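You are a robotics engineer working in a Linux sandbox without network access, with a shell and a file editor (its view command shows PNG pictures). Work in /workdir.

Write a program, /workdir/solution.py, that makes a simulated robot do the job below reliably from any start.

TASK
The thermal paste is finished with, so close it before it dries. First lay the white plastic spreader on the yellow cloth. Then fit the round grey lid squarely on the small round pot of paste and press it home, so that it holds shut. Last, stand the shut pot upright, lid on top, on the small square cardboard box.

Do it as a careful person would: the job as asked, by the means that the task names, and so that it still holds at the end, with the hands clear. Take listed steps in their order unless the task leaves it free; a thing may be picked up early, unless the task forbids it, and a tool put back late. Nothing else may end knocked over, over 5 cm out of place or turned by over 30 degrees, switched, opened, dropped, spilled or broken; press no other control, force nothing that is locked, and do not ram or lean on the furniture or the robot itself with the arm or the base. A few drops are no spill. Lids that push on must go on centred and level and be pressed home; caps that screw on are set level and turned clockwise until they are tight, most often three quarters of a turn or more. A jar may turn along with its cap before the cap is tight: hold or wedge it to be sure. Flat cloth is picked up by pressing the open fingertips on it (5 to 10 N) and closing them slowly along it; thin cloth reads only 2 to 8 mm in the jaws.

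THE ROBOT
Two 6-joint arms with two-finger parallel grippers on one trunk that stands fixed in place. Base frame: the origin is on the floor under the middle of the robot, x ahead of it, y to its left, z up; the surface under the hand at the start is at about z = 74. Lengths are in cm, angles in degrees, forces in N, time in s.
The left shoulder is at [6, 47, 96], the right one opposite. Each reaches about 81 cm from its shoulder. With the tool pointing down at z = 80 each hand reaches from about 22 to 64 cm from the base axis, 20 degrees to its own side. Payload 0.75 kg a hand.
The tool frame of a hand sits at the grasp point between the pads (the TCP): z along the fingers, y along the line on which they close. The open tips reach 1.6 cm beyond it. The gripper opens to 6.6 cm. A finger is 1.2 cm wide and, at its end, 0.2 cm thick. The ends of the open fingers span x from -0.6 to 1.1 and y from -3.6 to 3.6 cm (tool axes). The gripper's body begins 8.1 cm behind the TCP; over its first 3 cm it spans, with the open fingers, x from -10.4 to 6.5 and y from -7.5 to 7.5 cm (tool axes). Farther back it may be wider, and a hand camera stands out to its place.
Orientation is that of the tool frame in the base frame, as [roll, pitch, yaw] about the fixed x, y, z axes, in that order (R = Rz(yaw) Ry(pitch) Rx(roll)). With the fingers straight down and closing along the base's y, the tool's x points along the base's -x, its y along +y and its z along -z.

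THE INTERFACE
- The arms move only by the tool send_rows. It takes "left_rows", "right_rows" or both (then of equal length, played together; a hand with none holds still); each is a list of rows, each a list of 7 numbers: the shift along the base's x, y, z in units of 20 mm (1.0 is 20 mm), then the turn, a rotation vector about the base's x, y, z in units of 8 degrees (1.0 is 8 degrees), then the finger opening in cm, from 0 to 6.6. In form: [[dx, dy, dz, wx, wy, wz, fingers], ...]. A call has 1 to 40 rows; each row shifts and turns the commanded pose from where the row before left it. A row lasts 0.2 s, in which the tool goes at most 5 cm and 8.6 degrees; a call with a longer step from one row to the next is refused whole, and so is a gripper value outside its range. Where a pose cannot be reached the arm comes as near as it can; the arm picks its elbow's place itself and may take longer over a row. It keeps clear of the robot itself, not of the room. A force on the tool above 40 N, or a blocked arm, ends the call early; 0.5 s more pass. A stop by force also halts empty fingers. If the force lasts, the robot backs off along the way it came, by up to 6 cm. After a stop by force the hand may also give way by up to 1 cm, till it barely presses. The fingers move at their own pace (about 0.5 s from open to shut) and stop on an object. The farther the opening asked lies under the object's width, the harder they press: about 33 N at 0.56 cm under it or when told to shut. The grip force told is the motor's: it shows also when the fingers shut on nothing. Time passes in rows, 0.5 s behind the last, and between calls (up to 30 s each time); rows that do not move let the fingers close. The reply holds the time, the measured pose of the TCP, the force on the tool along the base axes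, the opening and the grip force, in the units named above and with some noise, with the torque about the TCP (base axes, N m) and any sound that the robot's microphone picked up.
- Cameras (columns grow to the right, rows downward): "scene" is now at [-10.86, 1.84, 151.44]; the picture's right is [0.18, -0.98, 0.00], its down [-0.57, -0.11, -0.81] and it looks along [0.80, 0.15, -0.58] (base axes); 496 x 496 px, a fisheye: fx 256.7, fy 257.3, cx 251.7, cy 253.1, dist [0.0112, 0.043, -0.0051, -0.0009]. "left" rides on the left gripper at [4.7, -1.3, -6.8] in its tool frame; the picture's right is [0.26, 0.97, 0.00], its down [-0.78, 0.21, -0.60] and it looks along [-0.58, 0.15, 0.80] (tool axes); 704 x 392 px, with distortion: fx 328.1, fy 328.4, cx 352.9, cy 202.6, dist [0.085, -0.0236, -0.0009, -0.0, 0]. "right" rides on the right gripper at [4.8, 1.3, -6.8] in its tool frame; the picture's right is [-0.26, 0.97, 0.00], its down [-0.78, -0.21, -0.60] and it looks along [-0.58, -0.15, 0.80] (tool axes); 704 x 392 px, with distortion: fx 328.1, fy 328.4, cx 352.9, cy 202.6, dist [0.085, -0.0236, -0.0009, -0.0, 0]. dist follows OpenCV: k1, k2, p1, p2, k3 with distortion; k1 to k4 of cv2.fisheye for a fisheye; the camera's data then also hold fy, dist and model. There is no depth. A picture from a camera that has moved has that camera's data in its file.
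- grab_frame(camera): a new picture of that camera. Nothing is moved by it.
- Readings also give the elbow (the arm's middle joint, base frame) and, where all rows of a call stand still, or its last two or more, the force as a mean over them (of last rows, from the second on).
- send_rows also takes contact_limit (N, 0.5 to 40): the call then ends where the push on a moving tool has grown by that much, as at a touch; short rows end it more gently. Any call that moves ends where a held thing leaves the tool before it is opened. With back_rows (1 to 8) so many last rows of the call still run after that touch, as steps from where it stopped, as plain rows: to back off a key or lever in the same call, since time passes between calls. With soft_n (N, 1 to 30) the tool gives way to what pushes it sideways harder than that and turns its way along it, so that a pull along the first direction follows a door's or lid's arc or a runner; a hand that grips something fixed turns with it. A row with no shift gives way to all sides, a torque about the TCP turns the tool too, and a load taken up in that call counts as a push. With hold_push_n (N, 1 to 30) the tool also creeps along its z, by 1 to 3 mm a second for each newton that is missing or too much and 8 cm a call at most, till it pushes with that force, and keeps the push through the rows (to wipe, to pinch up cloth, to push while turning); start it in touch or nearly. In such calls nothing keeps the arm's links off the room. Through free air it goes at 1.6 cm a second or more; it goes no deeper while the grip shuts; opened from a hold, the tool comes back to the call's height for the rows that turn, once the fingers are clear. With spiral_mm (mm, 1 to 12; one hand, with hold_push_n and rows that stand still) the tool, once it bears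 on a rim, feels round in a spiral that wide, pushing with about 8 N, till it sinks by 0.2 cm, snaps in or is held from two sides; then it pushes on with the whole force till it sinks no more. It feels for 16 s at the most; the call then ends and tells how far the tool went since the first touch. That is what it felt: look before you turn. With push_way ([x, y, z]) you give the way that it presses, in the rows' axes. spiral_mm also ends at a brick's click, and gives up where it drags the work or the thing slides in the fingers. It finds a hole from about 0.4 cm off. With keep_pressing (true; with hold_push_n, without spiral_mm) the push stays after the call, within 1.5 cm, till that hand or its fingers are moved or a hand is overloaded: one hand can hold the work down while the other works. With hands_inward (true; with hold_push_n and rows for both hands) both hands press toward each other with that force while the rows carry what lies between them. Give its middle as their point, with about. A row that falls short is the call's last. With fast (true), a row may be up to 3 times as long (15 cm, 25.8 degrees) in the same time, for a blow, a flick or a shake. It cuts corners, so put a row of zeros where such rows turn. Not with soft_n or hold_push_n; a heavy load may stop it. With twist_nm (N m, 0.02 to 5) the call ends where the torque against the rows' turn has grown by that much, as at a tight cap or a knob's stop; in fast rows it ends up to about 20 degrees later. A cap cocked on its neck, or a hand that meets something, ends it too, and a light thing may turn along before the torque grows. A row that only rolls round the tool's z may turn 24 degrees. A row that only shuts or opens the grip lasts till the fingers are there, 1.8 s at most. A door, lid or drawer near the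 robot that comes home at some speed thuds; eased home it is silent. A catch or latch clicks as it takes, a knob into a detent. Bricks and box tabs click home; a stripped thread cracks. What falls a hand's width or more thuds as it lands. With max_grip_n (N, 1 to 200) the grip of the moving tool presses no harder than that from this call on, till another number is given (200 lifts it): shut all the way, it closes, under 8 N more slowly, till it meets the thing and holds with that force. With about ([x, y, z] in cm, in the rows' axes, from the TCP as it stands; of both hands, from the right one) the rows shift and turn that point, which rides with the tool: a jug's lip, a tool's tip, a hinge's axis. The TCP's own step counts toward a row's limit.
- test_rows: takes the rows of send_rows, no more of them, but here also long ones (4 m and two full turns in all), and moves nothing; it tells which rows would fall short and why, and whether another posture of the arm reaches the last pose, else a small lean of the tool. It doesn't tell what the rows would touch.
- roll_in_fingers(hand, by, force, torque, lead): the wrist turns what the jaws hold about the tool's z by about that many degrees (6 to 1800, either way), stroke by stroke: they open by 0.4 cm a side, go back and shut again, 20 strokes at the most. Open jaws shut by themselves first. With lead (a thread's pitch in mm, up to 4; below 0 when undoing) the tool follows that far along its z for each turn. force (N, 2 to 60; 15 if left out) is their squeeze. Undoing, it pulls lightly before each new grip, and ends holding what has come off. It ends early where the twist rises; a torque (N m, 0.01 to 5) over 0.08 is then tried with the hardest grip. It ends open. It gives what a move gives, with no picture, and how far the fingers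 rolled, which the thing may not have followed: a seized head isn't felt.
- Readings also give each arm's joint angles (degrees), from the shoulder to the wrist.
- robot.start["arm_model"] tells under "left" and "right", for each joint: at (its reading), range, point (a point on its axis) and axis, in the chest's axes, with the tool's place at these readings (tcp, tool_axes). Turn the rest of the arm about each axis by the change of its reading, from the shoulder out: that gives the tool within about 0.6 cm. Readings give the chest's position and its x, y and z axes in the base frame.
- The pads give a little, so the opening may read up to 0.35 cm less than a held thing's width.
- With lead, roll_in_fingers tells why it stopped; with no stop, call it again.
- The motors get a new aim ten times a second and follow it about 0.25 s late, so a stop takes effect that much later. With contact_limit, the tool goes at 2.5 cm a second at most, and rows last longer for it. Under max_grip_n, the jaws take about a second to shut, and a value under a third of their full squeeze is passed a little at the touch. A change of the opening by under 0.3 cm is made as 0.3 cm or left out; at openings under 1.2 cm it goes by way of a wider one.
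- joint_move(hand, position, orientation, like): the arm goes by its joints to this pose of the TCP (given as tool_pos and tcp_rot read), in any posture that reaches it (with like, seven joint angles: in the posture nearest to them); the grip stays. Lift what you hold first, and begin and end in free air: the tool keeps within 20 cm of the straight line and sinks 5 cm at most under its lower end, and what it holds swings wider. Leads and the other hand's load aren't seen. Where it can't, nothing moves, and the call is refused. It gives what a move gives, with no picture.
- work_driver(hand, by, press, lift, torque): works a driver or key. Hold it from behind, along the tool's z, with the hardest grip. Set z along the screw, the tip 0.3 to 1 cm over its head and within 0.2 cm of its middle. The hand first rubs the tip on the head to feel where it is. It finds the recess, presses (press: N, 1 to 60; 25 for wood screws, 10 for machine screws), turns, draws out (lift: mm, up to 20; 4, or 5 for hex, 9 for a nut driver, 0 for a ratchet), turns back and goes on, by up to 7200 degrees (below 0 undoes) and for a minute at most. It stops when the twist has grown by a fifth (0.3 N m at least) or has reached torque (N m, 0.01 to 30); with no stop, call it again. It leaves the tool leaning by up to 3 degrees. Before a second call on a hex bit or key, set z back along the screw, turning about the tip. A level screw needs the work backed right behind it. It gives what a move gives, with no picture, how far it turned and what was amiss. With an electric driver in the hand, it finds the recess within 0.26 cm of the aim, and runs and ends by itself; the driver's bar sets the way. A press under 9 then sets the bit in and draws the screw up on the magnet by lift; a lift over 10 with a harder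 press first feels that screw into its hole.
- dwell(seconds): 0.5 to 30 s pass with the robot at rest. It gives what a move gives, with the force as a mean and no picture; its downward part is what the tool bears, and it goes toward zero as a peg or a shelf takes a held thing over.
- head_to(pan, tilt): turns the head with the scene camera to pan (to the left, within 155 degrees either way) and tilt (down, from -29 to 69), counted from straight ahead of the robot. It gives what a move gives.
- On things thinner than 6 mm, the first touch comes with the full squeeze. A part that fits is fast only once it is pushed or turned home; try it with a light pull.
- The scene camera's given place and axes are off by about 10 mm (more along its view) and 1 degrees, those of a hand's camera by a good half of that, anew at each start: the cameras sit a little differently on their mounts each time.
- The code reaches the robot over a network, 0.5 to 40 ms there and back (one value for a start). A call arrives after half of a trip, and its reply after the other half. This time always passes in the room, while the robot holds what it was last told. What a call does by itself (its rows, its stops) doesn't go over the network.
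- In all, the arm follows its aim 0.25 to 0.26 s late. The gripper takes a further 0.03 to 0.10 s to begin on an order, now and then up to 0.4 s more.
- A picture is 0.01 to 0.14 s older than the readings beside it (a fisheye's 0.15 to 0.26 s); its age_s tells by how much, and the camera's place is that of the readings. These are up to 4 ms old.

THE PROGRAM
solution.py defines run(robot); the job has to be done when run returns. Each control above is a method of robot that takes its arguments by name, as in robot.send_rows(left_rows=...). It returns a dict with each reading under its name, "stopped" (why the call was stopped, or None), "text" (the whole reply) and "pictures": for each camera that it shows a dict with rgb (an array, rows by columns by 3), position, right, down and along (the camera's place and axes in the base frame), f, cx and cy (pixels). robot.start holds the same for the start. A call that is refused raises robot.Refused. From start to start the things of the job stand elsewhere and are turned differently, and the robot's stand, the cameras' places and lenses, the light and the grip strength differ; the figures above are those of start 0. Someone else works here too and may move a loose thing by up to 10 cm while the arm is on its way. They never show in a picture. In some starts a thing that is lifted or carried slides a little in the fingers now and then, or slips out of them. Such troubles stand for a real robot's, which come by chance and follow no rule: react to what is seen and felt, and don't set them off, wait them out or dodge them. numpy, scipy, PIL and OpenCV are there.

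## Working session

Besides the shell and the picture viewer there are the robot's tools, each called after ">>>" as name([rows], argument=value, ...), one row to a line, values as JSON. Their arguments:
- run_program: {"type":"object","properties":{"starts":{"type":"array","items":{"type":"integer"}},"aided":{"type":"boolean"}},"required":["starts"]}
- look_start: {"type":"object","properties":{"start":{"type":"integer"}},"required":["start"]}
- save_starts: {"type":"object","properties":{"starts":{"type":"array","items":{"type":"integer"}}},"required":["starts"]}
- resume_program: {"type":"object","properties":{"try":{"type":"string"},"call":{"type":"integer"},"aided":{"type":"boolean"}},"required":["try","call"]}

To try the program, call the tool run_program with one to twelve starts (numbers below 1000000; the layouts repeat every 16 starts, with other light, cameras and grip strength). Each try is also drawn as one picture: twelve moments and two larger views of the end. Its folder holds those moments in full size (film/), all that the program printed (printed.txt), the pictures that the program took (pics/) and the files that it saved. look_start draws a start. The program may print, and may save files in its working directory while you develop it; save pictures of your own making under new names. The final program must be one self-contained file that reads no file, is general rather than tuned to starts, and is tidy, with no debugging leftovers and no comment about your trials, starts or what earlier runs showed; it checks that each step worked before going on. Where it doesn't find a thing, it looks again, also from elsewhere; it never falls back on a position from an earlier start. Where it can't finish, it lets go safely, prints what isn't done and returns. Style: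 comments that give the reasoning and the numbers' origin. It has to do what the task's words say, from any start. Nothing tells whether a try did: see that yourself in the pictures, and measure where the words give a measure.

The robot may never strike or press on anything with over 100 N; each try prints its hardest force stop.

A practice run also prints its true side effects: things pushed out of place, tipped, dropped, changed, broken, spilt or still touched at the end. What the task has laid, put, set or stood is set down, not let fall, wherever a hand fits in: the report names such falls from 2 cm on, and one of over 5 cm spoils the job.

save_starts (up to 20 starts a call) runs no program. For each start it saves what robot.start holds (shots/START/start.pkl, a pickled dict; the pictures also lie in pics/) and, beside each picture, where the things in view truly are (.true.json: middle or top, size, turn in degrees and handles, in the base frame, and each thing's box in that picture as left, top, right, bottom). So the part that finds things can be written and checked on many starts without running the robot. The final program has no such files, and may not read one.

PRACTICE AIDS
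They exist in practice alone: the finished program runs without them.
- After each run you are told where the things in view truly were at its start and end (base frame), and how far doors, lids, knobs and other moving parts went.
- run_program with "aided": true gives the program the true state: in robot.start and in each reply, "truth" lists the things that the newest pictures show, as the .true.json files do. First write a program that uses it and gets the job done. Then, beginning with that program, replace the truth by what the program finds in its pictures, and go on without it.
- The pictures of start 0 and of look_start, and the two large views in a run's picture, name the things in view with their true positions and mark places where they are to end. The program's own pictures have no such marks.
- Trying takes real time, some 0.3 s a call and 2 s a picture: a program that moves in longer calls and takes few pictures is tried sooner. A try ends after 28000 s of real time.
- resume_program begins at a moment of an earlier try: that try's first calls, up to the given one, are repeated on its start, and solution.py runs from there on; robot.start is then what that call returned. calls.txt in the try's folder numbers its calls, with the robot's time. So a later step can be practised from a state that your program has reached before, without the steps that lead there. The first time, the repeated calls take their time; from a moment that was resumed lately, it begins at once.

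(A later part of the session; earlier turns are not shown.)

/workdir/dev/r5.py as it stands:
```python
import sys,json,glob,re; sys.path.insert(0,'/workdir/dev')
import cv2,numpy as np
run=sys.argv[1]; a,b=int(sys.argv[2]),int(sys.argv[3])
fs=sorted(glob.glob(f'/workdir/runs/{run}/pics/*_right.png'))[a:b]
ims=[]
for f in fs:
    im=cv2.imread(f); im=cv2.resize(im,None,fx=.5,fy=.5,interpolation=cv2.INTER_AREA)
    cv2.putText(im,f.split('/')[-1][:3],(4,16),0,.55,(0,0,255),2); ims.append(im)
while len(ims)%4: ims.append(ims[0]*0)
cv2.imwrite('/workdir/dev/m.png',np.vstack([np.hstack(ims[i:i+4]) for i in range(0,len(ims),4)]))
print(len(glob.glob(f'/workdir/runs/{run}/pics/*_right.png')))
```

View /workdir/dev/m.png

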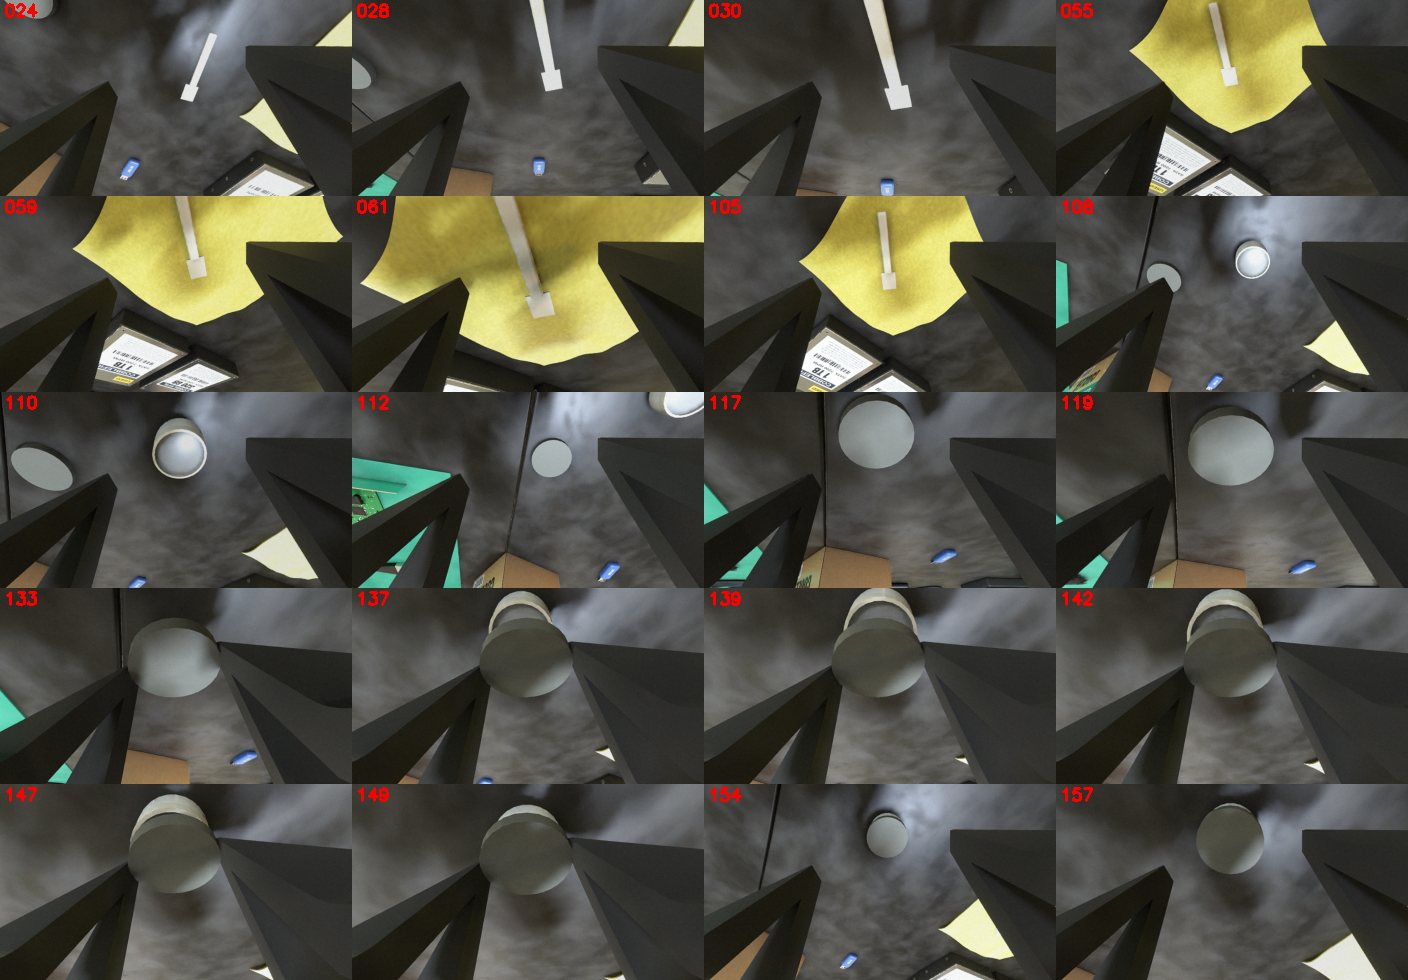

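>>> run_program(starts=[312,313,314,315,330,331,345,346,353,366,371,389], aided=false)

```text
start 312: the program ran to its end; ended at 159 s after 141 calls; force stops 0; side effects: none; picture: runs/047_start312/film.png
truly, at the start (base frame, cm): paste spreader middle [37.8, -10.0, 74.2], turned 50.0 degrees; yellow lint-free cloth middle [35.5, 3.7, 74.1], its own corners [[27.3, -4.6, 74.1], [42.7, -4.5, 74.1], [43.2, 11.0, 74.1], [27.8, 10.9, 74.1]], 100% lying open; pot of thermal paste middle [38.3, -17.5, 74.9], turned 67.0 degrees; boxed cooler middle [65.2, -26.4, 78.5], turned 106.0 degrees; lid of the paste pot middle [41.0, -29.0, 74.3], turned 0.0 degrees; usb stick middle [61.0, -13.0, 74.4], turned 0.0 degrees; yellow-tagged hard disk middle [53.8, 7.5, 75.3], turned 90.0 degrees; network card middle [52.2, -49.9, 75.1], turned 0.0 degrees; white-tagged hard disk middle [53.8, 19.5, 75.3], turned 90.0 degrees
truly, at the end (base frame, cm): paste spreader middle [33.8, 4.5, 74.4], turned 62.0 degrees; yellow lint-free cloth middle [35.5, 3.7, 74.1], its own corners [[27.3, -4.6, 74.1], [42.7, -4.5, 74.1], [43.2, 11.0, 74.1], [27.8, 10.9, 74.1]], 100% lying open; pot of thermal paste middle [64.3, -26.2, 83.9], turned 44.0 degrees; boxed cooler middle [65.2, -26.0, 78.5], turned 105.0 degrees; lid of the paste pot middle [64.3, -26.2, 84.8], turned -14.0 degrees; usb stick middle [61.0, -13.0, 74.4], turned 0.0 degrees; test monitor middle [88.8, -19.5, 93.2], turned 0.0 degrees; monitor power button middle [87.2, -38.0, 85.4], slid to -0.0 (shut 0.0, open 0.2); dusting brush middle [66.0, -51.7, 74.6], turned 90.0 degrees; network card middle [52.2, -49.9, 75.1], turned 0.0 degrees; video lead middle [84.8, -46.9, 75.2]; blue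 video plug middle [83.5, -49.0, 74.9], turned 95.0 degrees; green antistatic mat top [61.0, -53.0, 74.2], turned 0.0 degrees; yellow-tagged hard disk middle [53.8, 7.5, 75.3], turned 90.0 degrees; screw dish middle [51.0, 53.0, 74.9], turned 0.0 degrees; bottle of cleaning alcohol trigger middle [65.9, 28.0, 92.0], turned to -0.0 degrees (shut 0.0, open 20.0)
truly, parts that move: bottle of cleaning alcohol trigger turns from 0 (shut) to 20 (open) degrees: -0 at the start, -0 to -0 on the way, -0 at the end; monitor power button slides from 0 (shut) to 2 (open) mm: -0 at the start, -0 to -0 on the way, -0 at the end; dock erase button slides from 0 (shut) to 2 (open) mm: -0 at the start, -0 to -0 on the way, -0 at the end; dock test button slides from 0 (shut) to 2 (open) mm: -0 at the start, -0 to -0 on the way, -0 at the end
Done.

start 313: the program ran to its end; ended at 173 s after 155 calls; force stops 0; side effects: none; picture: runs/047_start313/film.png
truly, at the start (base frame, cm): paste spreader middle [45.8, -14.2, 74.2], turned 54.0 degrees; yellow lint-free cloth middle [40.5, 3.7, 74.1], its own corners [[32.3, -4.6, 74.1], [47.7, -4.5, 74.1], [48.2, 11.0, 74.1], [32.8, 10.9, 74.1]], 100% lying open; pot of thermal paste middle [37.6, -26.3, 74.9], turned 172.0 degrees; boxed cooler middle [70.9, -30.5, 78.5], turned 93.0 degrees; lid of the paste pot middle [46.0, -29.0, 74.3], turned 0.0 degrees; network card middle [57.2, -49.9, 75.1], turned 0.0 degrees; yellow-tagged hard disk middle [58.8, 7.5, 75.3], turned 90.0 degrees; white-tagged hard disk middle [58.8, 19.5, 75.3], turned 90.0 degrees; eight gigabyte memory module middle [55.0, -65.0, 74.4], turned 0.0 degrees; dusting brush middle [71.0, -51.7, 74.6], turned 90.0 degrees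; usb stick middle [66.0, -13.0, 74.4], turned 0.0 degrees; bottle of cleaning alcohol trigger middle [70.9, 28.0, 92.0], turned to -0.0 degrees (shut 0.0, open 20.0)
truly, at the end (base frame, cm): paste spreader middle [39.7, 2.8, 74.4], turned 54.0 degrees; yellow lint-free cloth middle [40.5, 3.7, 74.1], its own corners [[32.3, -4.5, 74.1], [47.7, -4.4, 74.1], [48.2, 11.0, 74.1], [32.8, 10.9, 74.1]], 100% lying open; pot of thermal paste middle [68.8, -30.9, 83.9], turned 150.0 degrees; boxed cooler middle [70.9, -30.5, 78.5], turned 93.0 degrees; lid of the paste pot middle [68.8, -30.9, 84.8], turned -15.0 degrees; usb stick middle [66.0, -13.0, 74.4], turned 0.0 degrees; dusting brush middle [71.0, -51.7, 74.6], turned 90.0 degrees; network card middle [57.2, -49.9, 75.1], turned 0.0 degrees; monitor power button middle [92.2, -38.0, 85.4], slid to -0.0 (shut 0.0, open 0.2); test monitor middle [93.8, -19.5, 93.2], turned 0.0 degrees; green antistatic mat top [66.0, -53.0, 74.2], turned 0.0 degrees; video lead middle [89.8, -46.9, 75.2]; blue video plug middle [88.5, -49.0, 74.9], turned 95.0 degrees; eight gigabyte memory module middle [55.0, -65.0, 74.4], turned 0.0 degrees; yellow-tagged hard disk middle [58.8, 7.5, 75.3], turned 90.0 degrees; screw dish middle [56.0, 53.0, 74.9], turned 0.0 degrees
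truly, parts that move: bottle of cleaning alcohol trigger turns from 0 (shut) to 20 (open) degrees: -0 at the start, -0 to -0 on the way, -0 at the end; monitor power button slides from 0 (shut) to 2 (open) mm: -0 at the start, -0 to -0 on the way, -0 at the end; dock erase button slides from 0 (shut) to 2 (open) mm: -0 at the start, -0 to -0 on the way, -0 at the end
Done.

start 314: the program ran to its end; ended at 261 s after 227 calls; force stops 0; side effects: none; picture: runs/047_start314/film.png
truly, at the start (base frame, cm): paste spreader middle [36.2, -8.5, 74.2], turned 145.0 degrees; yellow lint-free cloth middle [40.5, 3.7, 74.1], its own corners [[32.3, -4.6, 74.1], [47.7, -4.5, 74.1], [48.2, 11.0, 74.1], [32.8, 10.9, 74.1]], 100% lying open; pot of thermal paste middle [34.9, -21.2, 74.9], turned 144.0 degrees; boxed cooler middle [72.2, -32.3, 78.5], turned 90.0 degrees; lid of the paste pot middle [46.0, -29.0, 74.3], turned 0.0 degrees; yellow-tagged hard disk middle [58.8, 7.5, 75.3], turned 90.0 degrees; white-tagged hard disk middle [58.8, 19.5, 75.3], turned 90.0 degrees; usb stick middle [66.0, -13.0, 74.4], turned 0.0 degrees
truly, at the end (base frame, cm): paste spreader middle [39.4, 2.2, 74.4], turned -123.0 degrees; yellow lint-free cloth middle [40.5, 3.7, 74.1], its own corners [[32.3, -4.6, 74.1], [47.7, -4.5, 74.1], [48.2, 11.0, 74.1], [32.8, 10.9, 74.1]], 100% lying open; pot of thermal paste middle [69.8, -32.5, 83.9], turned 111.0 degrees; boxed cooler middle [72.2, -32.3, 78.5], turned 90.0 degrees; lid of the paste pot middle [69.8, -32.5, 84.8], turned -77.0 degrees; dusting brush middle [71.0, -51.7, 74.6], turned 90.0 degrees; usb stick middle [66.0, -13.0, 74.4], turned 0.0 degrees; network card middle [57.2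, -49.9, 75.1], turned 0.0 degrees; monitor power button middle [92.2, -38.0, 85.4], slid to -0.0 (shut 0.0, open 0.2); test monitor middle [93.8, -19.5, 93.2], turned 0.0 degrees; green antistatic mat top [66.0, -53.0, 74.2], turned 0.0 degrees; video lead middle [89.8, -46.9, 75.2]; blue video plug middle [88.5, -49.0, 74.9], turned 95.0 degrees; eight gigabyte memory module middle [55.0, -65.0, 74.4], turned 0.0 degrees; case screw middle [54.0, 51.9, 74.8], turned 0.0 degrees; case screw middle [54.0, 54.2, 74.8], turned 51.0 degrees
truly, parts that move: power supply rocker switch turns from -11 (shut) to 11 (open) degrees: -11 at the start, -11 to -11 on the way, -11 at the end; bottle of cleaning alcohol trigger turns from 0 (shut) to 20 (open) degrees: -0 at the start, -0 to -0 on the way, -0 at the end; monitor power button slides from 0 (shut) to 2 (open) mm: -0 at the start, -0 to -0 on the way, -0 at the end; dock erase button slides from 0 (shut) to 2 (open) mm: -0 at the start, -0 to -0 on the way, -0 at the end
Trying again, since the arm was stopped.
Trying again, since the lid is not where it was.
Done.

start 315: the program ran to its end; ended at 160 s after 144 calls; force stops 0; side effects: none; picture: runs/047_start315/film.png
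truly, at the start (base frame, cm): paste spreader middle [33.6, -6.6, 74.2], turned 8.0 degrees; yellow lint-free cloth middle [35.5, 8.7, 74.1], its own corners [[27.3, 0.4, 74.1], [42.7, 0.5, 74.1], [43.2, 16.0, 74.1], [27.8, 15.9, 74.1]], 100% lying open; pot of thermal paste middle [32.3, -17.7, 74.9], turned 174.0 degrees; boxed cooler middle [60.9, -20.3, 78.5], turned 18.0 degrees; lid of the paste pot middle [41.0, -24.0, 74.3], turned 0.0 degrees; yellow-tagged hard disk middle [53.8, 12.5, 75.3], turned 90.0 degrees; white-tagged hard disk middle [53.8, 24.5, 75.3], turned 90.0 degrees; network card middle [52.2, -44.9, 75.1], turned 0.0 degrees; usb stick middle [61.0, -8.0, 74.4], turned 0.0 degrees
truly, at the end (base frame, cm): paste spreader middle [35.2, 8.1, 74.4], turned 65.0 degrees; yellow lint-free cloth middle [35.2, 8.8, 74.2], its own corners [[27.2, 0.5, 74.1], [42.6, 0.8, 74.1], [42.8, 16.2, 74.1], [27.5, 15.9, 74.1]], 100% lying open; pot of thermal paste middle [61.2, -20.5, 83.9], turned 154.0 degrees; boxed cooler middle [60.9, -20.3, 78.5], turned 18.0 degrees; lid of the paste pot middle [61.2, -20.5, 84.8], turned -4.0 degrees; usb stick middle [61.0, -8.0, 74.4], turned 0.0 degrees; network card middle [52.2, -44.9, 75.1], turned 0.0 degrees; dusting brush middle [66.0, -46.7, 74.6], turned 90.0 degrees; test monitor middle [88.8, -14.5, 93.2], turned 0.0 degrees; green antistatic mat top [61.0, -48.0, 74.2], turned 0.0 degrees; yellow-tagged hard disk middle [53.8, 12.5, 75.3], turned 90.0 degrees; video lead middle [84.8, -41.9, 75.2]; blue video plug middle [83.5, -44.0, 74.9], turned 95.0 degrees; bottle of cleaning alcohol trigger middle [65.9, 33.0, 92.0], turned to -0.0 degrees (shut 0.0, open 20.0); case screw middle [49.0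, 56.9, 74.8], turned 0.0 degrees; white-tagged hard disk middle [53.8, 24.5, 75.3], turned 90.0 degrees
truly, parts that move: bottle of cleaning alcohol trigger turns from 0 (shut) to 20 (open) degrees: -0 at the start, -0 to -0 on the way, -0 at the end; dock erase button slides from 0 (shut) to 2 (open) mm: -0 at the start, -0 to -0 on the way, -0 at the end
Done.

start 330: the program ran to its end; ended at 180 s after 155 calls; force stops 0; side effects: none; picture: runs/047_start330/film.png
truly, at the start (base frame, cm): paste spreader middle [36.2, -8.5, 74.2], turned 145.0 degrees; yellow lint-free cloth middle [40.5, 3.7, 74.1], its own corners [[32.3, -4.6, 74.1], [47.7, -4.5, 74.1], [48.2, 11.0, 74.1], [32.8, 10.9, 74.1]], 100% lying open; pot of thermal paste middle [34.9, -21.2, 74.9], turned 144.0 degrees; boxed cooler middle [72.2, -32.3, 78.5], turned 90.0 degrees; lid of the paste pot middle [46.0, -29.0, 74.3], turned 0.0 degrees; yellow-tagged hard disk middle [58.8, 7.5, 75.3], turned 90.0 degrees; white-tagged hard disk middle [58.8, 19.5, 75.3], turned 90.0 degrees; bottle of cleaning alcohol trigger middle [70.9, 28.0, 92.0], turned to -0.0 degrees (shut 0.0, open 20.0); usb stick middle [66.0, -13.0, 74.4], turned 0.0 degrees; network card middle [57.2, -49.9, 75.1], turned 0.0 degrees
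truly, at the end (base frame, cm): paste spreader middle [39.3, 3.5, 74.4], turned -125.0 degrees; yellow lint-free cloth middle [40.6, 3.8, 74.1], its own corners [[32.3, -4.4, 74.1], [47.8, -4.3, 74.1], [48.3, 11.1, 74.1], [32.9, 11.1, 74.1]], 100% lying open; pot of thermal paste middle [69.7, -32.6, 83.9], turned 109.0 degrees; boxed cooler middle [72.2, -32.3, 78.5], turned 90.0 degrees; lid of the paste pot middle [69.7, -32.6, 84.8], turned -13.0 degrees; dusting brush middle [71.0, -51.7, 74.6], turned 90.0 degrees; network card middle [57.2, -49.9, 75.1], turned 0.0 degrees; usb stick middle [66.0, -13.0, 74.4], turned 0.0 degrees; monitor power button middle [92.2, -38.0, 85.4], slid to -0.0 (shut 0.0, open 0.2); test monitor middle [93.8, -19.5, 93.2], turned 0.0 degrees; green antistatic mat top [66.0, -53.0, 74.2], turned 0.0 degrees; blue video plug middle [88.5, -49.0, 74.9], turned 95.0 degrees; video lead middle [89.8, -46.9, 75.2]; eight gigabyte memory module middle [55.0, -65.0, 74.4], turned 0.0 degrees; screw dish middle [56.0, 53.0, 74.9], turned 0.0 degrees
truly, parts that move: bottle of cleaning alcohol trigger turns from 0 (shut) to 20 (open) degrees: -0 at the start, -0 to -0 on the way, -0 at the end; monitor power button slides from 0 (shut) to 2 (open) mm: -0 at the start, -0 to -0 on the way, -0 at the end; dock erase button slides from 0 (shut) to 2 (open) mm: -0 at the start, -0 to -0 on the way, -0 at the end
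Trying again, since the pot is not where it was.
Done.

start 331: the program ran to its end; ended at 173 s after 153 calls; force stops 0; side effects: none; picture: runs/047_start331/film.png
truly, at the start (base frame, cm): paste spreader middle [33.6, -6.6, 74.2], turned 8.0 degrees; yellow lint-free cloth middle [35.5, 8.7, 74.1], its own corners [[27.3, 0.4, 74.1], [42.7, 0.5, 74.1], [43.2, 16.0, 74.1], [27.8, 15.9, 74.1]], 100% lying open; pot of thermal paste middle [32.3, -17.7, 74.9], turned 174.0 degrees; boxed cooler middle [60.9, -20.3, 78.5], turned 18.0 degrees; lid of the paste pot middle [41.0, -24.0, 74.3], turned 0.0 degrees; yellow-tagged hard disk middle [53.8, 12.5, 75.3], turned 90.0 degrees; white-tagged hard disk middle [53.8, 24.5, 75.3], turned 90.0 degrees; usb stick middle [61.0, -8.0, 74.4], turned 0.0 degrees; bottle of cleaning alcohol trigger middle [65.9, 33.0, 92.0], turned to -0.0 degrees (shut 0.0, open 20.0); network card middle [52.2, -44.9, 75.1], turned 0.0 degrees; bottle of cleaning alcohol middle [69.0, 33.0, 85.2], turned 0.0 degrees
truly, at the end (base frame, cm): paste spreader middle [35.0, 8.4, 74.4], turned 66.0 degrees; yellow lint-free cloth middle [35.5, 8.7, 74.1], its own corners [[27.3, 0.4, 74.1], [42.7, 0.6, 74.1], [43.1, 16.0, 74.1], [27.8, 15.9, 74.1]], 100% lying open; pot of thermal paste middle [60.5, -20.1, 83.9], turned 152.0 degrees; boxed cooler middle [60.9, -20.3, 78.5], turned 18.0 degrees; lid of the paste pot middle [60.5, -20.1, 84.8], turned -3.0 degrees; usb stick middle [61.0, -8.0, 74.4], turned 0.0 degrees; network card middle [52.2, -44.9, 75.1], turned 0.0 degrees; test monitor middle [88.8, -14.5, 93.2], turned 0.0 degrees; dusting brush middle [66.0, -46.7, 74.6], turned 90.0 degrees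; monitor power button middle [87.2, -33.0, 85.4], slid to -0.0 (shut 0.0, open 0.2); green antistatic mat top [61.0, -48.0, 74.2], turned 0.0 degrees; yellow-tagged hard disk middle [53.8, 12.5, 75.3], turned 90.0 degrees; video lead middle [84.8, -41.9, 75.2]; blue video plug middle [83.5, -44.0, 74.9], turned 95.0 degrees; bottle of cleaning alcohol trigger middle [65.9, 33.0, 92.0], turned to -0.0 degrees (shut 0.0, open 20.0); case screw middle [49.0, 56.9, 74.8], turned 0.0 degrees
truly, parts that move: bottle of cleaning alcohol trigger turns from 0 (shut) to 20 (open) degrees: -0 at the start, -0 to -0 on the way, -0 at the end; dock erase button slides from 0 (shut) to 2 (open) mm: -0 at the start, -0 to -0 on the way, -0 at the end; monitor power button slides from 0 (shut) to 2 (open) mm: -0 at the start, -0 to -0 on the way, -0 at the end
Trying again, since the spreader is not where it was.
Done.

start 345: the program ran to its end; ended at 162 s after 142 calls; force stops 0; side effects: none; picture: runs/047_start345/film.png
truly, at the start (base frame, cm): paste spreader middle [45.8, -14.2, 74.2], turned 54.0 degrees; yellow lint-free cloth middle [40.5, 3.7, 74.1], its own corners [[32.3, -4.6, 74.1], [47.7, -4.5, 74.1], [48.2, 11.0, 74.1], [32.8, 10.9, 74.1]], 100% lying open; pot of thermal paste middle [37.6, -26.3, 74.9], turned 172.0 degrees; boxed cooler middle [70.9, -30.5, 78.5], turned 93.0 degrees; lid of the paste pot middle [46.0, -29.0, 74.3], turned 0.0 degrees; network card middle [57.2, -49.9, 75.1], turned 0.0 degrees; usb stick middle [66.0, -13.0, 74.4], turned 0.0 degrees; yellow-tagged hard disk middle [58.8, 7.5, 75.3], turned 90.0 degrees
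truly, at the end (base frame, cm): paste spreader middle [40.1, 3.6, 74.4], turned 54.0 degrees; yellow lint-free cloth middle [40.5, 3.7, 74.1], its own corners [[32.3, -4.6, 74.1], [47.7, -4.5, 74.1], [48.2, 11.0, 74.1], [32.8, 10.9, 74.1]], 100% lying open; pot of thermal paste middle [69.0, -31.1, 83.9], turned 155.0 degrees; boxed cooler middle [70.9, -30.5, 78.5], turned 93.0 degrees; lid of the paste pot middle [69.0, -31.1, 84.8], turned -13.0 degrees; usb stick middle [66.0, -13.0, 74.4], turned 0.0 degrees; dusting brush middle [71.0, -51.7, 74.6], turned 90.0 degrees; network card middle [57.2, -49.9, 75.1], turned 0.0 degrees; monitor power button middle [92.2, -38.0, 85.4], slid to -0.0 (shut 0.0, open 0.2); test monitor middle [93.8, -19.5, 93.2], turned 0.0 degrees; green antistatic mat top [66.0, -53.0, 74.2], turned 0.0 degrees; video lead middle [89.8, -46.9, 75.2]; eight gigabyte memory module middle [55.0, -65.0, 74.4], turned 0.0 degrees; yellow-tagged hard disk middle [58.8, 7.5, 75.3], turned 90.0 degrees; screw dish middle [56.0, 53.0, 74.9], turned 0.0 degrees
truly, parts that move: bottle of cleaning alcohol trigger turns from 0 (shut) to 20 (open) degrees: -0 at the start, -0 to -0 on the way, -0 at the end; monitor power button slides from 0 (shut) to 2 (open) mm: -0 at the start, -0 to -0 on the way, -0 at the end; dock erase button slides from 0 (shut) to 2 (open) mm: -0 at the start, -0 to -0 on the way, -0 at the end
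Done.

start 346: the program ran to its end; ended at 184 s after 156 calls; force stops 0; side effects: none; picture: runs/047_start346/film.png
truly, at the start (base frame, cm): paste spreader middle [36.2, -8.5, 74.2], turned 145.0 degrees; yellow lint-free cloth middle [40.5, 3.7, 74.1], its own corners [[32.3, -4.6, 74.1], [47.7, -4.5, 74.1], [48.2, 11.0, 74.1], [32.8, 10.9, 74.1]], 100% lying open; pot of thermal paste middle [34.9, -21.2, 74.9], turned 144.0 degrees; boxed cooler middle [72.2, -32.3, 78.5], turned 90.0 degrees; lid of the paste pot middle [46.0, -29.0, 74.3], turned 0.0 degrees; yellow-tagged hard disk middle [58.8, 7.5, 75.3], turned 90.0 degrees; white-tagged hard disk middle [58.8, 19.5, 75.3], turned 90.0 degrees
truly, at the end (base frame, cm): paste spreader middle [39.8, 2.7, 74.4], turned -123.0 degrees; yellow lint-free cloth middle [40.5, 3.7, 74.1], its own corners [[32.3, -4.5, 74.1], [47.7, -4.5, 74.1], [48.2, 11.0, 74.1], [32.8, 10.9, 74.1]], 100% lying open; pot of thermal paste middle [70.9, -32.3, 83.9], turned 106.0 degrees; boxed cooler middle [72.2, -32.3, 78.5], turned 90.0 degrees; lid of the paste pot middle [70.9, -32.3, 84.8], turned -14.0 degrees; dusting brush middle [71.0, -51.7, 74.6], turned 90.0 degrees; network card middle [57.2, -49.9, 75.1], turned 0.0 degrees; monitor power button middle [92.2, -38.0, 85.4], slid to -0.0 (shut 0.0, open 0.2); test monitor middle [93.8, -19.5, 93.2], turned 0.0 degrees; green antistatic mat top [66.0, -53.0, 74.2], turned 0.0 degrees; blue video plug middle [88.5, -49.0, 74.9], turned 95.0 degrees; video lead middle [89.8, -46.9, 75.2]; eight gigabyte memory module middle [55.0, -65.0, 74.4], turned 0.0 degrees; screw dish middle [56.0, 53.0, 74.9], turned 0.0 degrees
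truly, parts that move: bottle of cleaning alcohol trigger turns from 0 (shut) to 20 (open) degrees: -0 at the start, -0 to -0 on the way, -0 at the end; monitor power button slides from 0 (shut) to 2 (open) mm: -0 at the start, -0 to -0 on the way, -0 at the end; dock erase button slides from 0 (shut) to 2 (open) mm: -0 at the start, -0 to -0 on the way, -0 at the end
Trying again, since the pot is not where it was.
Done.

start 353: the program ran to its end; ended at 166 s after 149 calls; force stops 0; side effects: none; picture: runs/047_start353/film.png
truly, at the start (base frame, cm): paste spreader middle [35.1, -2.5, 74.2], turned 14.0 degrees; yellow lint-free cloth middle [35.5, 8.7, 74.1], its own corners [[27.3, 0.4, 74.1], [42.7, 0.5, 74.1], [43.2, 16.0, 74.1], [27.8, 15.9, 74.1]], 100% lying open; pot of thermal paste middle [38.5, -13.6, 74.9], turned -173.0 degrees; boxed cooler middle [64.1, -23.0, 78.5], turned 166.0 degrees; lid of the paste pot middle [41.0, -24.0, 74.3], turned 0.0 degrees; usb stick middle [61.0, -8.0, 74.4], turned 0.0 degrees; network card middle [52.2, -44.9, 75.1], turned 0.0 degrees; yellow-tagged hard disk middle [53.8, 12.5, 75.3], turned 90.0 degrees; white-tagged hard disk middle [53.8, 24.5, 75.3], turned 90.0 degrees
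truly, at the end (base frame, cm): paste spreader middle [34.2, 8.4, 74.4], turned 65.0 degrees; yellow lint-free cloth middle [35.5, 8.7, 74.1], its own corners [[27.3, 0.5, 74.1], [42.7, 0.6, 74.1], [43.2, 16.0, 74.1], [27.9, 15.9, 74.1]], 100% lying open; pot of thermal paste middle [63.1, -23.0, 83.9], turned 163.0 degrees; boxed cooler middle [64.1, -23.0, 78.5], turned 166.0 degrees; lid of the paste pot middle [63.1, -23.0, 84.8], turned -17.0 degrees; usb stick middle [61.0, -8.0, 74.4], turned 0.0 degrees; dusting brush middle [66.0, -46.7, 74.6], turned 90.0 degrees; network card middle [52.2, -44.9, 75.1], turned 0.0 degrees; test monitor middle [88.8, -14.5, 93.2], turned 0.0 degrees; green antistatic mat top [61.0, -48.0, 74.2], turned 0.0 degrees; video lead middle [84.8, -41.9, 75.2]; blue video plug middle [83.5, -44.0, 74.9], turned 95.0 degrees; bottle of cleaning alcohol trigger middle [65.9, 33.0, 92.0], turned to -0.0 degrees (shut 0.0, open 20.0); case screw middle [49.0, 56.9, 74.8], turned 0.0 degrees; yellow-tagged hard disk middle [53.8, 12.5, 75.3], turned 90.0 degrees; eight gigabyte memory module middle [50.0, -60.0, 74.4], turned 0.0 degrees
truly, parts that move: bottle of cleaning alcohol trigger turns from 0 (shut) to 20 (open) degrees: -0 at the start, -0 to -0 on the way, -0 at the end; monitor power button slides from 0 (shut) to 2 (open) mm: -0 at the start, -0 to -0 on the way, -0 at the end; dock erase button slides from 0 (shut) to 2 (open) mm: -0 at the start, -0 to -0 on the way, -0 at the end
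Done.

start 366: the program ran to its end; ended at 180 s after 292 calls; force stops 0; side effects: none; picture: runs/047_start366/film.png
truly, at the start (base frame, cm): paste spreader middle [26.8, -11.5, 74.2], turned -75.0 degrees; yellow lint-free cloth middle [30.5, 3.7, 74.1], its own corners [[22.3, -4.6, 74.1], [37.7, -4.5, 74.1], [38.2, 11.0, 74.1], [22.8, 10.9, 74.1]], 100% lying open; pot of thermal paste middle [25.9, -20.6, 74.9], turned 122.0 degrees; boxed cooler middle [56.4, -28.3, 78.5], turned 148.0 degrees; lid of the paste pot middle [36.0, -29.0, 74.3], turned 0.0 degrees; usb stick middle [56.0, -13.0, 74.4], turned 0.0 degrees; yellow-tagged hard disk middle [48.8, 7.5, 75.3], turned 90.0 degrees; network card middle [47.2, -49.9, 75.1], turned 0.0 degrees; white-tagged hard disk middle [48.8, 19.5, 75.3], turned 90.0 degrees; bottle of cleaning alcohol trigger middle [60.9, 28.0, 92.0], turned to -0.0 degrees (shut 0.0, open 20.0)
truly, at the end (base frame, cm): paste spreader middle [29.1, 6.4, 74.4], turned -110.0 degrees; yellow lint-free cloth middle [29.9, 3.9, 74.1], its own corners [[22.0, -4.6, 74.1], [37.4, -4.0, 74.1], [37.4, 11.5, 74.1], [22.0, 10.9, 74.1]], 100% lying open; pot of thermal paste middle [55.9, -27.8, 83.9], turned -3.0 degrees; boxed cooler middle [56.4, -28.3, 78.5], turned 148.0 degrees; lid of the paste pot middle [55.9, -27.8, 84.8], turned -95.0 degrees; usb stick middle [56.0, -13.0, 74.4], turned 0.0 degrees; test monitor middle [83.8, -19.5, 93.2], turned 0.0 degrees; dusting brush middle [61.0, -51.7, 74.6], turned 90.0 degrees; monitor power button middle [82.2, -38.0, 85.4], slid to -0.0 (shut 0.0, open 0.2); network card middle [47.2, -49.9, 75.1], turned 0.0 degrees; bottle of cleaning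 alcohol trigger middle [60.9, 28.0, 92.0], turned to -0.0 degrees (shut 0.0, open 20.0); case screw middle [44.0, 51.9, 74.8], turned 0.0 degrees; green antistatic mat top [56.0, -53.0, 74.2], turned 0.0 degrees; case screw middle [44.0, 54.2, 74.8], turned 51.0 degrees; video lead middle [79.8, -46.9, 75.2]; case screw middle [46.0, 52.1, 74.8], turned 17.0 degrees
truly, parts that move: bottle of cleaning alcohol trigger turns from 0 (shut) to 20 (open) degrees: -0 at the start, -0 to -0 on the way, -0 at the end; monitor power button slides from 0 (shut) to 2 (open) mm: -0 at the start, -0 to -0 on the way, -0 at the end
Trying again, since the spreader is not where it was.
Done.

start 371: the program ran to its end; ended at 166 s after 148 calls; force stops 0; side effects: none; picture: runs/047_start371/film.png
truly, at the start (base frame, cm): paste spreader middle [34.7, -21.6, 74.2], turned 116.0 degrees; yellow lint-free cloth middle [40.5, -1.3, 74.1], its own corners [[32.3, -9.6, 74.1], [47.7, -9.5, 74.1], [48.2, 6.0, 74.1], [32.8, 5.9, 74.1]], 100% lying open; pot of thermal paste middle [44.9, -25.5, 74.9], turned 103.0 degrees; boxed cooler middle [57.6, -31.4, 78.5], turned 64.0 degrees; lid of the paste pot middle [46.0, -34.0, 74.3], turned 0.0 degrees; yellow-tagged hard disk middle [58.8, 2.5, 75.3], turned 90.0 degrees; white-tagged hard disk middle [58.8, 14.5, 75.3], turned 90.0 degrees; network card middle [57.2, -54.9, 75.1], turned 0.0 degrees; usb stick middle [66.0, -18.0, 74.4], turned 0.0 degrees
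truly, at the end (base frame, cm): paste spreader middle [42.0, 0.4, 74.4], turned 58.0 degrees; yellow lint-free cloth middle [40.1, -1.1, 74.1], its own corners [[32.1, -9.5, 74.1], [47.5, -9.1, 74.1], [47.6, 6.4, 74.1], [32.3, 5.9, 74.1]], 100% lying open; pot of thermal paste middle [57.3, -31.1, 83.9], turned 83.0 degrees; boxed cooler middle [57.6, -31.4, 78.5], turned 64.0 degrees; lid of the paste pot middle [57.3, -31.1, 84.8], turned -1.0 degrees; usb stick middle [66.0, -18.0, 74.4], turned 0.0 degrees; network card middle [57.2, -54.9, 75.1], turned 0.0 degrees; dusting brush middle [71.0, -56.7, 74.6], turned 90.0 degrees; test monitor middle [93.8, -24.5, 93.2], turned 0.0 degrees; yellow-tagged hard disk middle [58.8, 2.5, 75.3], turned 90.0 degrees; monitor power button middle [92.2, -43.0, 85.4], slid to -0.0 (shut 0.0, open 0.2); green antistatic mat top [66.0, -58.0, 74.2], turned 0.0 degrees; screw dish middle [56.0, 48.0, 74.9], turned 0.0 degrees; eight gigabyte memory module middle [55.0, -70.0, 74.4], turned 0.0 degrees
truly, parts that move: bottle of cleaning alcohol trigger turns from 0 (shut) to 20 (open) degrees: -0 at the start, -0 to -0 on the way, -0 at the end; monitor power button slides from 0 (shut) to 2 (open) mm: -0 at the start, -0 to -0 on the way, -0 at the end
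Done.

start 389: the program ran to its end; ended at 168 s after 141 calls; force stops 0; side effects: none; picture: runs/047_start389/film.png
truly, at the start (base frame, cm): paste spreader middle [40.0, -12.8, 74.2], turned 13.0 degrees; yellow lint-free cloth middle [35.5, 3.7, 74.1], its own corners [[27.3, -4.6, 74.1], [42.7, -4.5, 74.1], [43.2, 11.0, 74.1], [27.8, 10.9, 74.1]], 100% lying open; pot of thermal paste middle [33.3, -20.6, 74.9], turned -12.0 degrees; boxed cooler middle [67.1, -29.2, 78.5], turned -26.0 degrees; lid of the paste pot middle [41.0, -29.0, 74.3], turned 0.0 degrees; network card middle [52.2, -49.9, 75.1], turned 0.0 degrees; yellow-tagged hard disk middle [53.8, 7.5, 75.3], turned 90.0 degrees; usb stick middle [61.0, -13.0, 74.4], turned 0.0 degrees; white-tagged hard disk middle [53.8, 19.5, 75.3], turned 90.0 degrees; dusting brush middle [66.0, -51.7, 74.6], turned 90.0 degrees; bottle of cleaning alcohol trigger middle [65.9, 28.0, 92.0], turned to -0.0 degrees (shut 0.0, open 20.0)
truly, at the end (base frame, cm): paste spreader middle [36.4, 4.2, 74.4], turned 61.0 degrees; yellow lint-free cloth middle [35.6, 3.7, 74.1], its own corners [[27.4, -4.5, 74.1], [42.8, -4.3, 74.1], [43.3, 11.1, 74.1], [27.9, 10.9, 74.1]], 100% lying open; pot of thermal paste middle [65.0, -29.3, 83.9], turned -43.0 degrees; boxed cooler middle [67.1, -29.2, 78.5], turned -26.0 degrees; lid of the paste pot middle [65.0, -29.3, 84.8], turned -12.0 degrees; usb stick middle [61.0, -13.0, 74.4], turned 0.0 degrees; dusting brush middle [66.0, -51.7, 74.6], turned 90.0 degrees; monitor power button middle [87.2, -38.0, 85.4], slid to -0.0 (shut 0.0, open 0.2); test monitor middle [88.8, -19.5, 93.2], turned 0.0 degrees; network card middle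 [52.2, -49.9, 75.1], turned 0.0 degrees; video lead middle [84.8, -46.9, 75.2]; green antistatic mat top [61.0, -53.0, 74.2], turned 0.0 degrees; blue video plug middle [83.5, -49.0, 74.9], turned 95.0 degrees; screw dish middle [51.0, 53.0, 74.9], turned 0.0 degrees; eight gigabyte memory module middle [50.0, -65.0, 74.4], turned 0.0 degrees; bottle of cleaning alcohol trigger middle [65.9, 28.0, 92.0], turned to -0.0 degrees (shut 0.0, open 20.0)
truly, parts that move: bottle of cleaning alcohol trigger turns from 0 (shut) to 20 (open) degrees: -0 at the start, -0 to -0 on the way, -0 at the end; monitor power button slides from 0 (shut) to 2 (open) mm: -0 at the start, -0 to -0 on the way, -0 at the end; dock erase button slides from 0 (shut) to 2 (open) mm: -0 at the start, -0 to -0 on the way, -0 at the end; dock test button slides from 0 (shut) to 2 (open) mm: -0 at the start, -0 to -0 on the way, -0 at the end
Done.
```

```bash
cd /workdir && python3 dev/r5.py 047_start314 10 34 && python3 -c "
import cv2; im=cv2.imread('/workdir/dev/m.png'); cv2.imwrite('/workdir/dev/m.png',cv2.resize(im,None,fx=.85,fy=.85,interpolation=cv2.INTER_AREA))"; cmp solution.py runs/047_start314/solution.py && echo same; grep -n -i -E "dbg|truth|pickle|open\(|start [0-9]|earlier run" solution.py
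```

```text
45
same
```

View /workdir/dev/m.png

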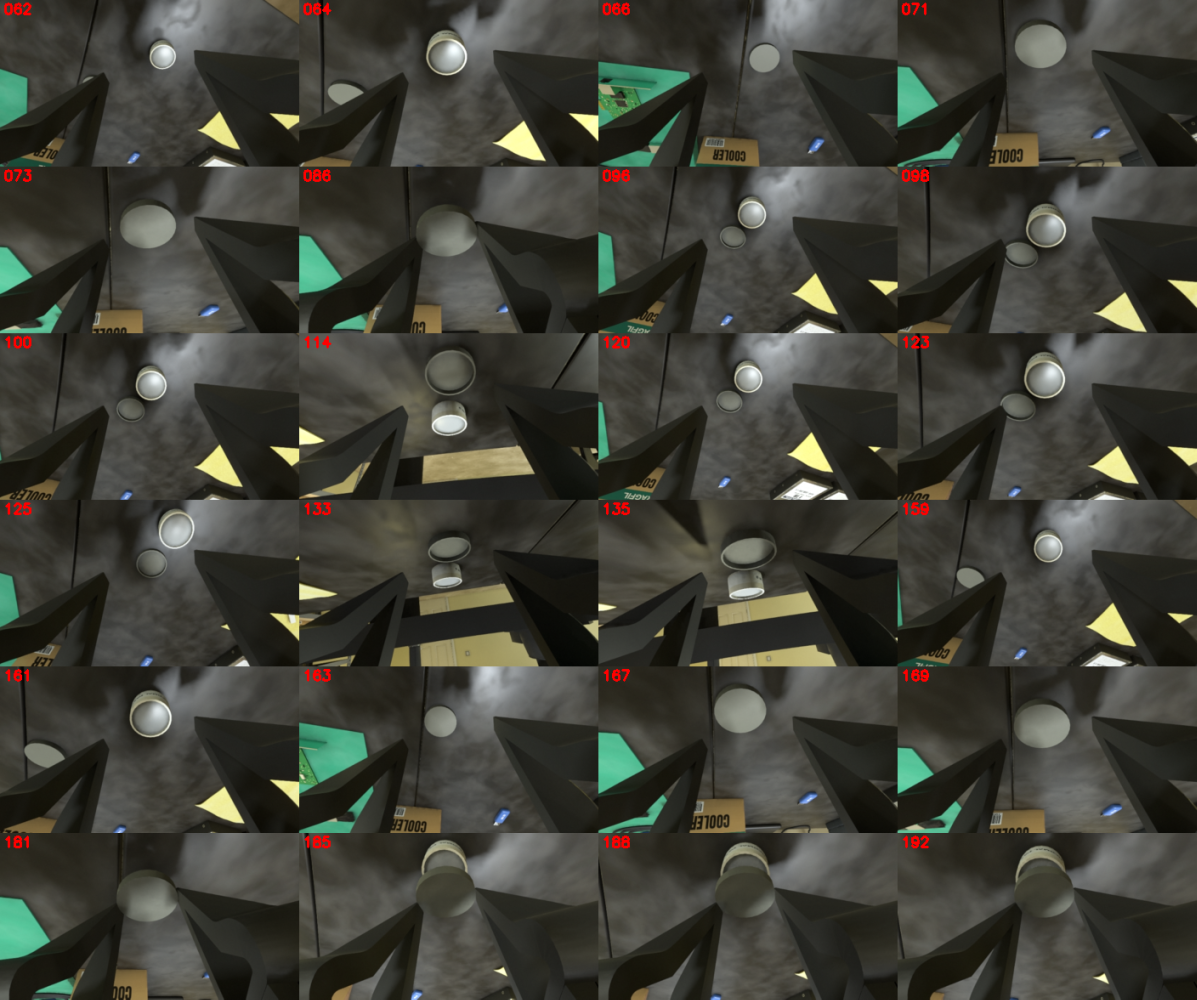

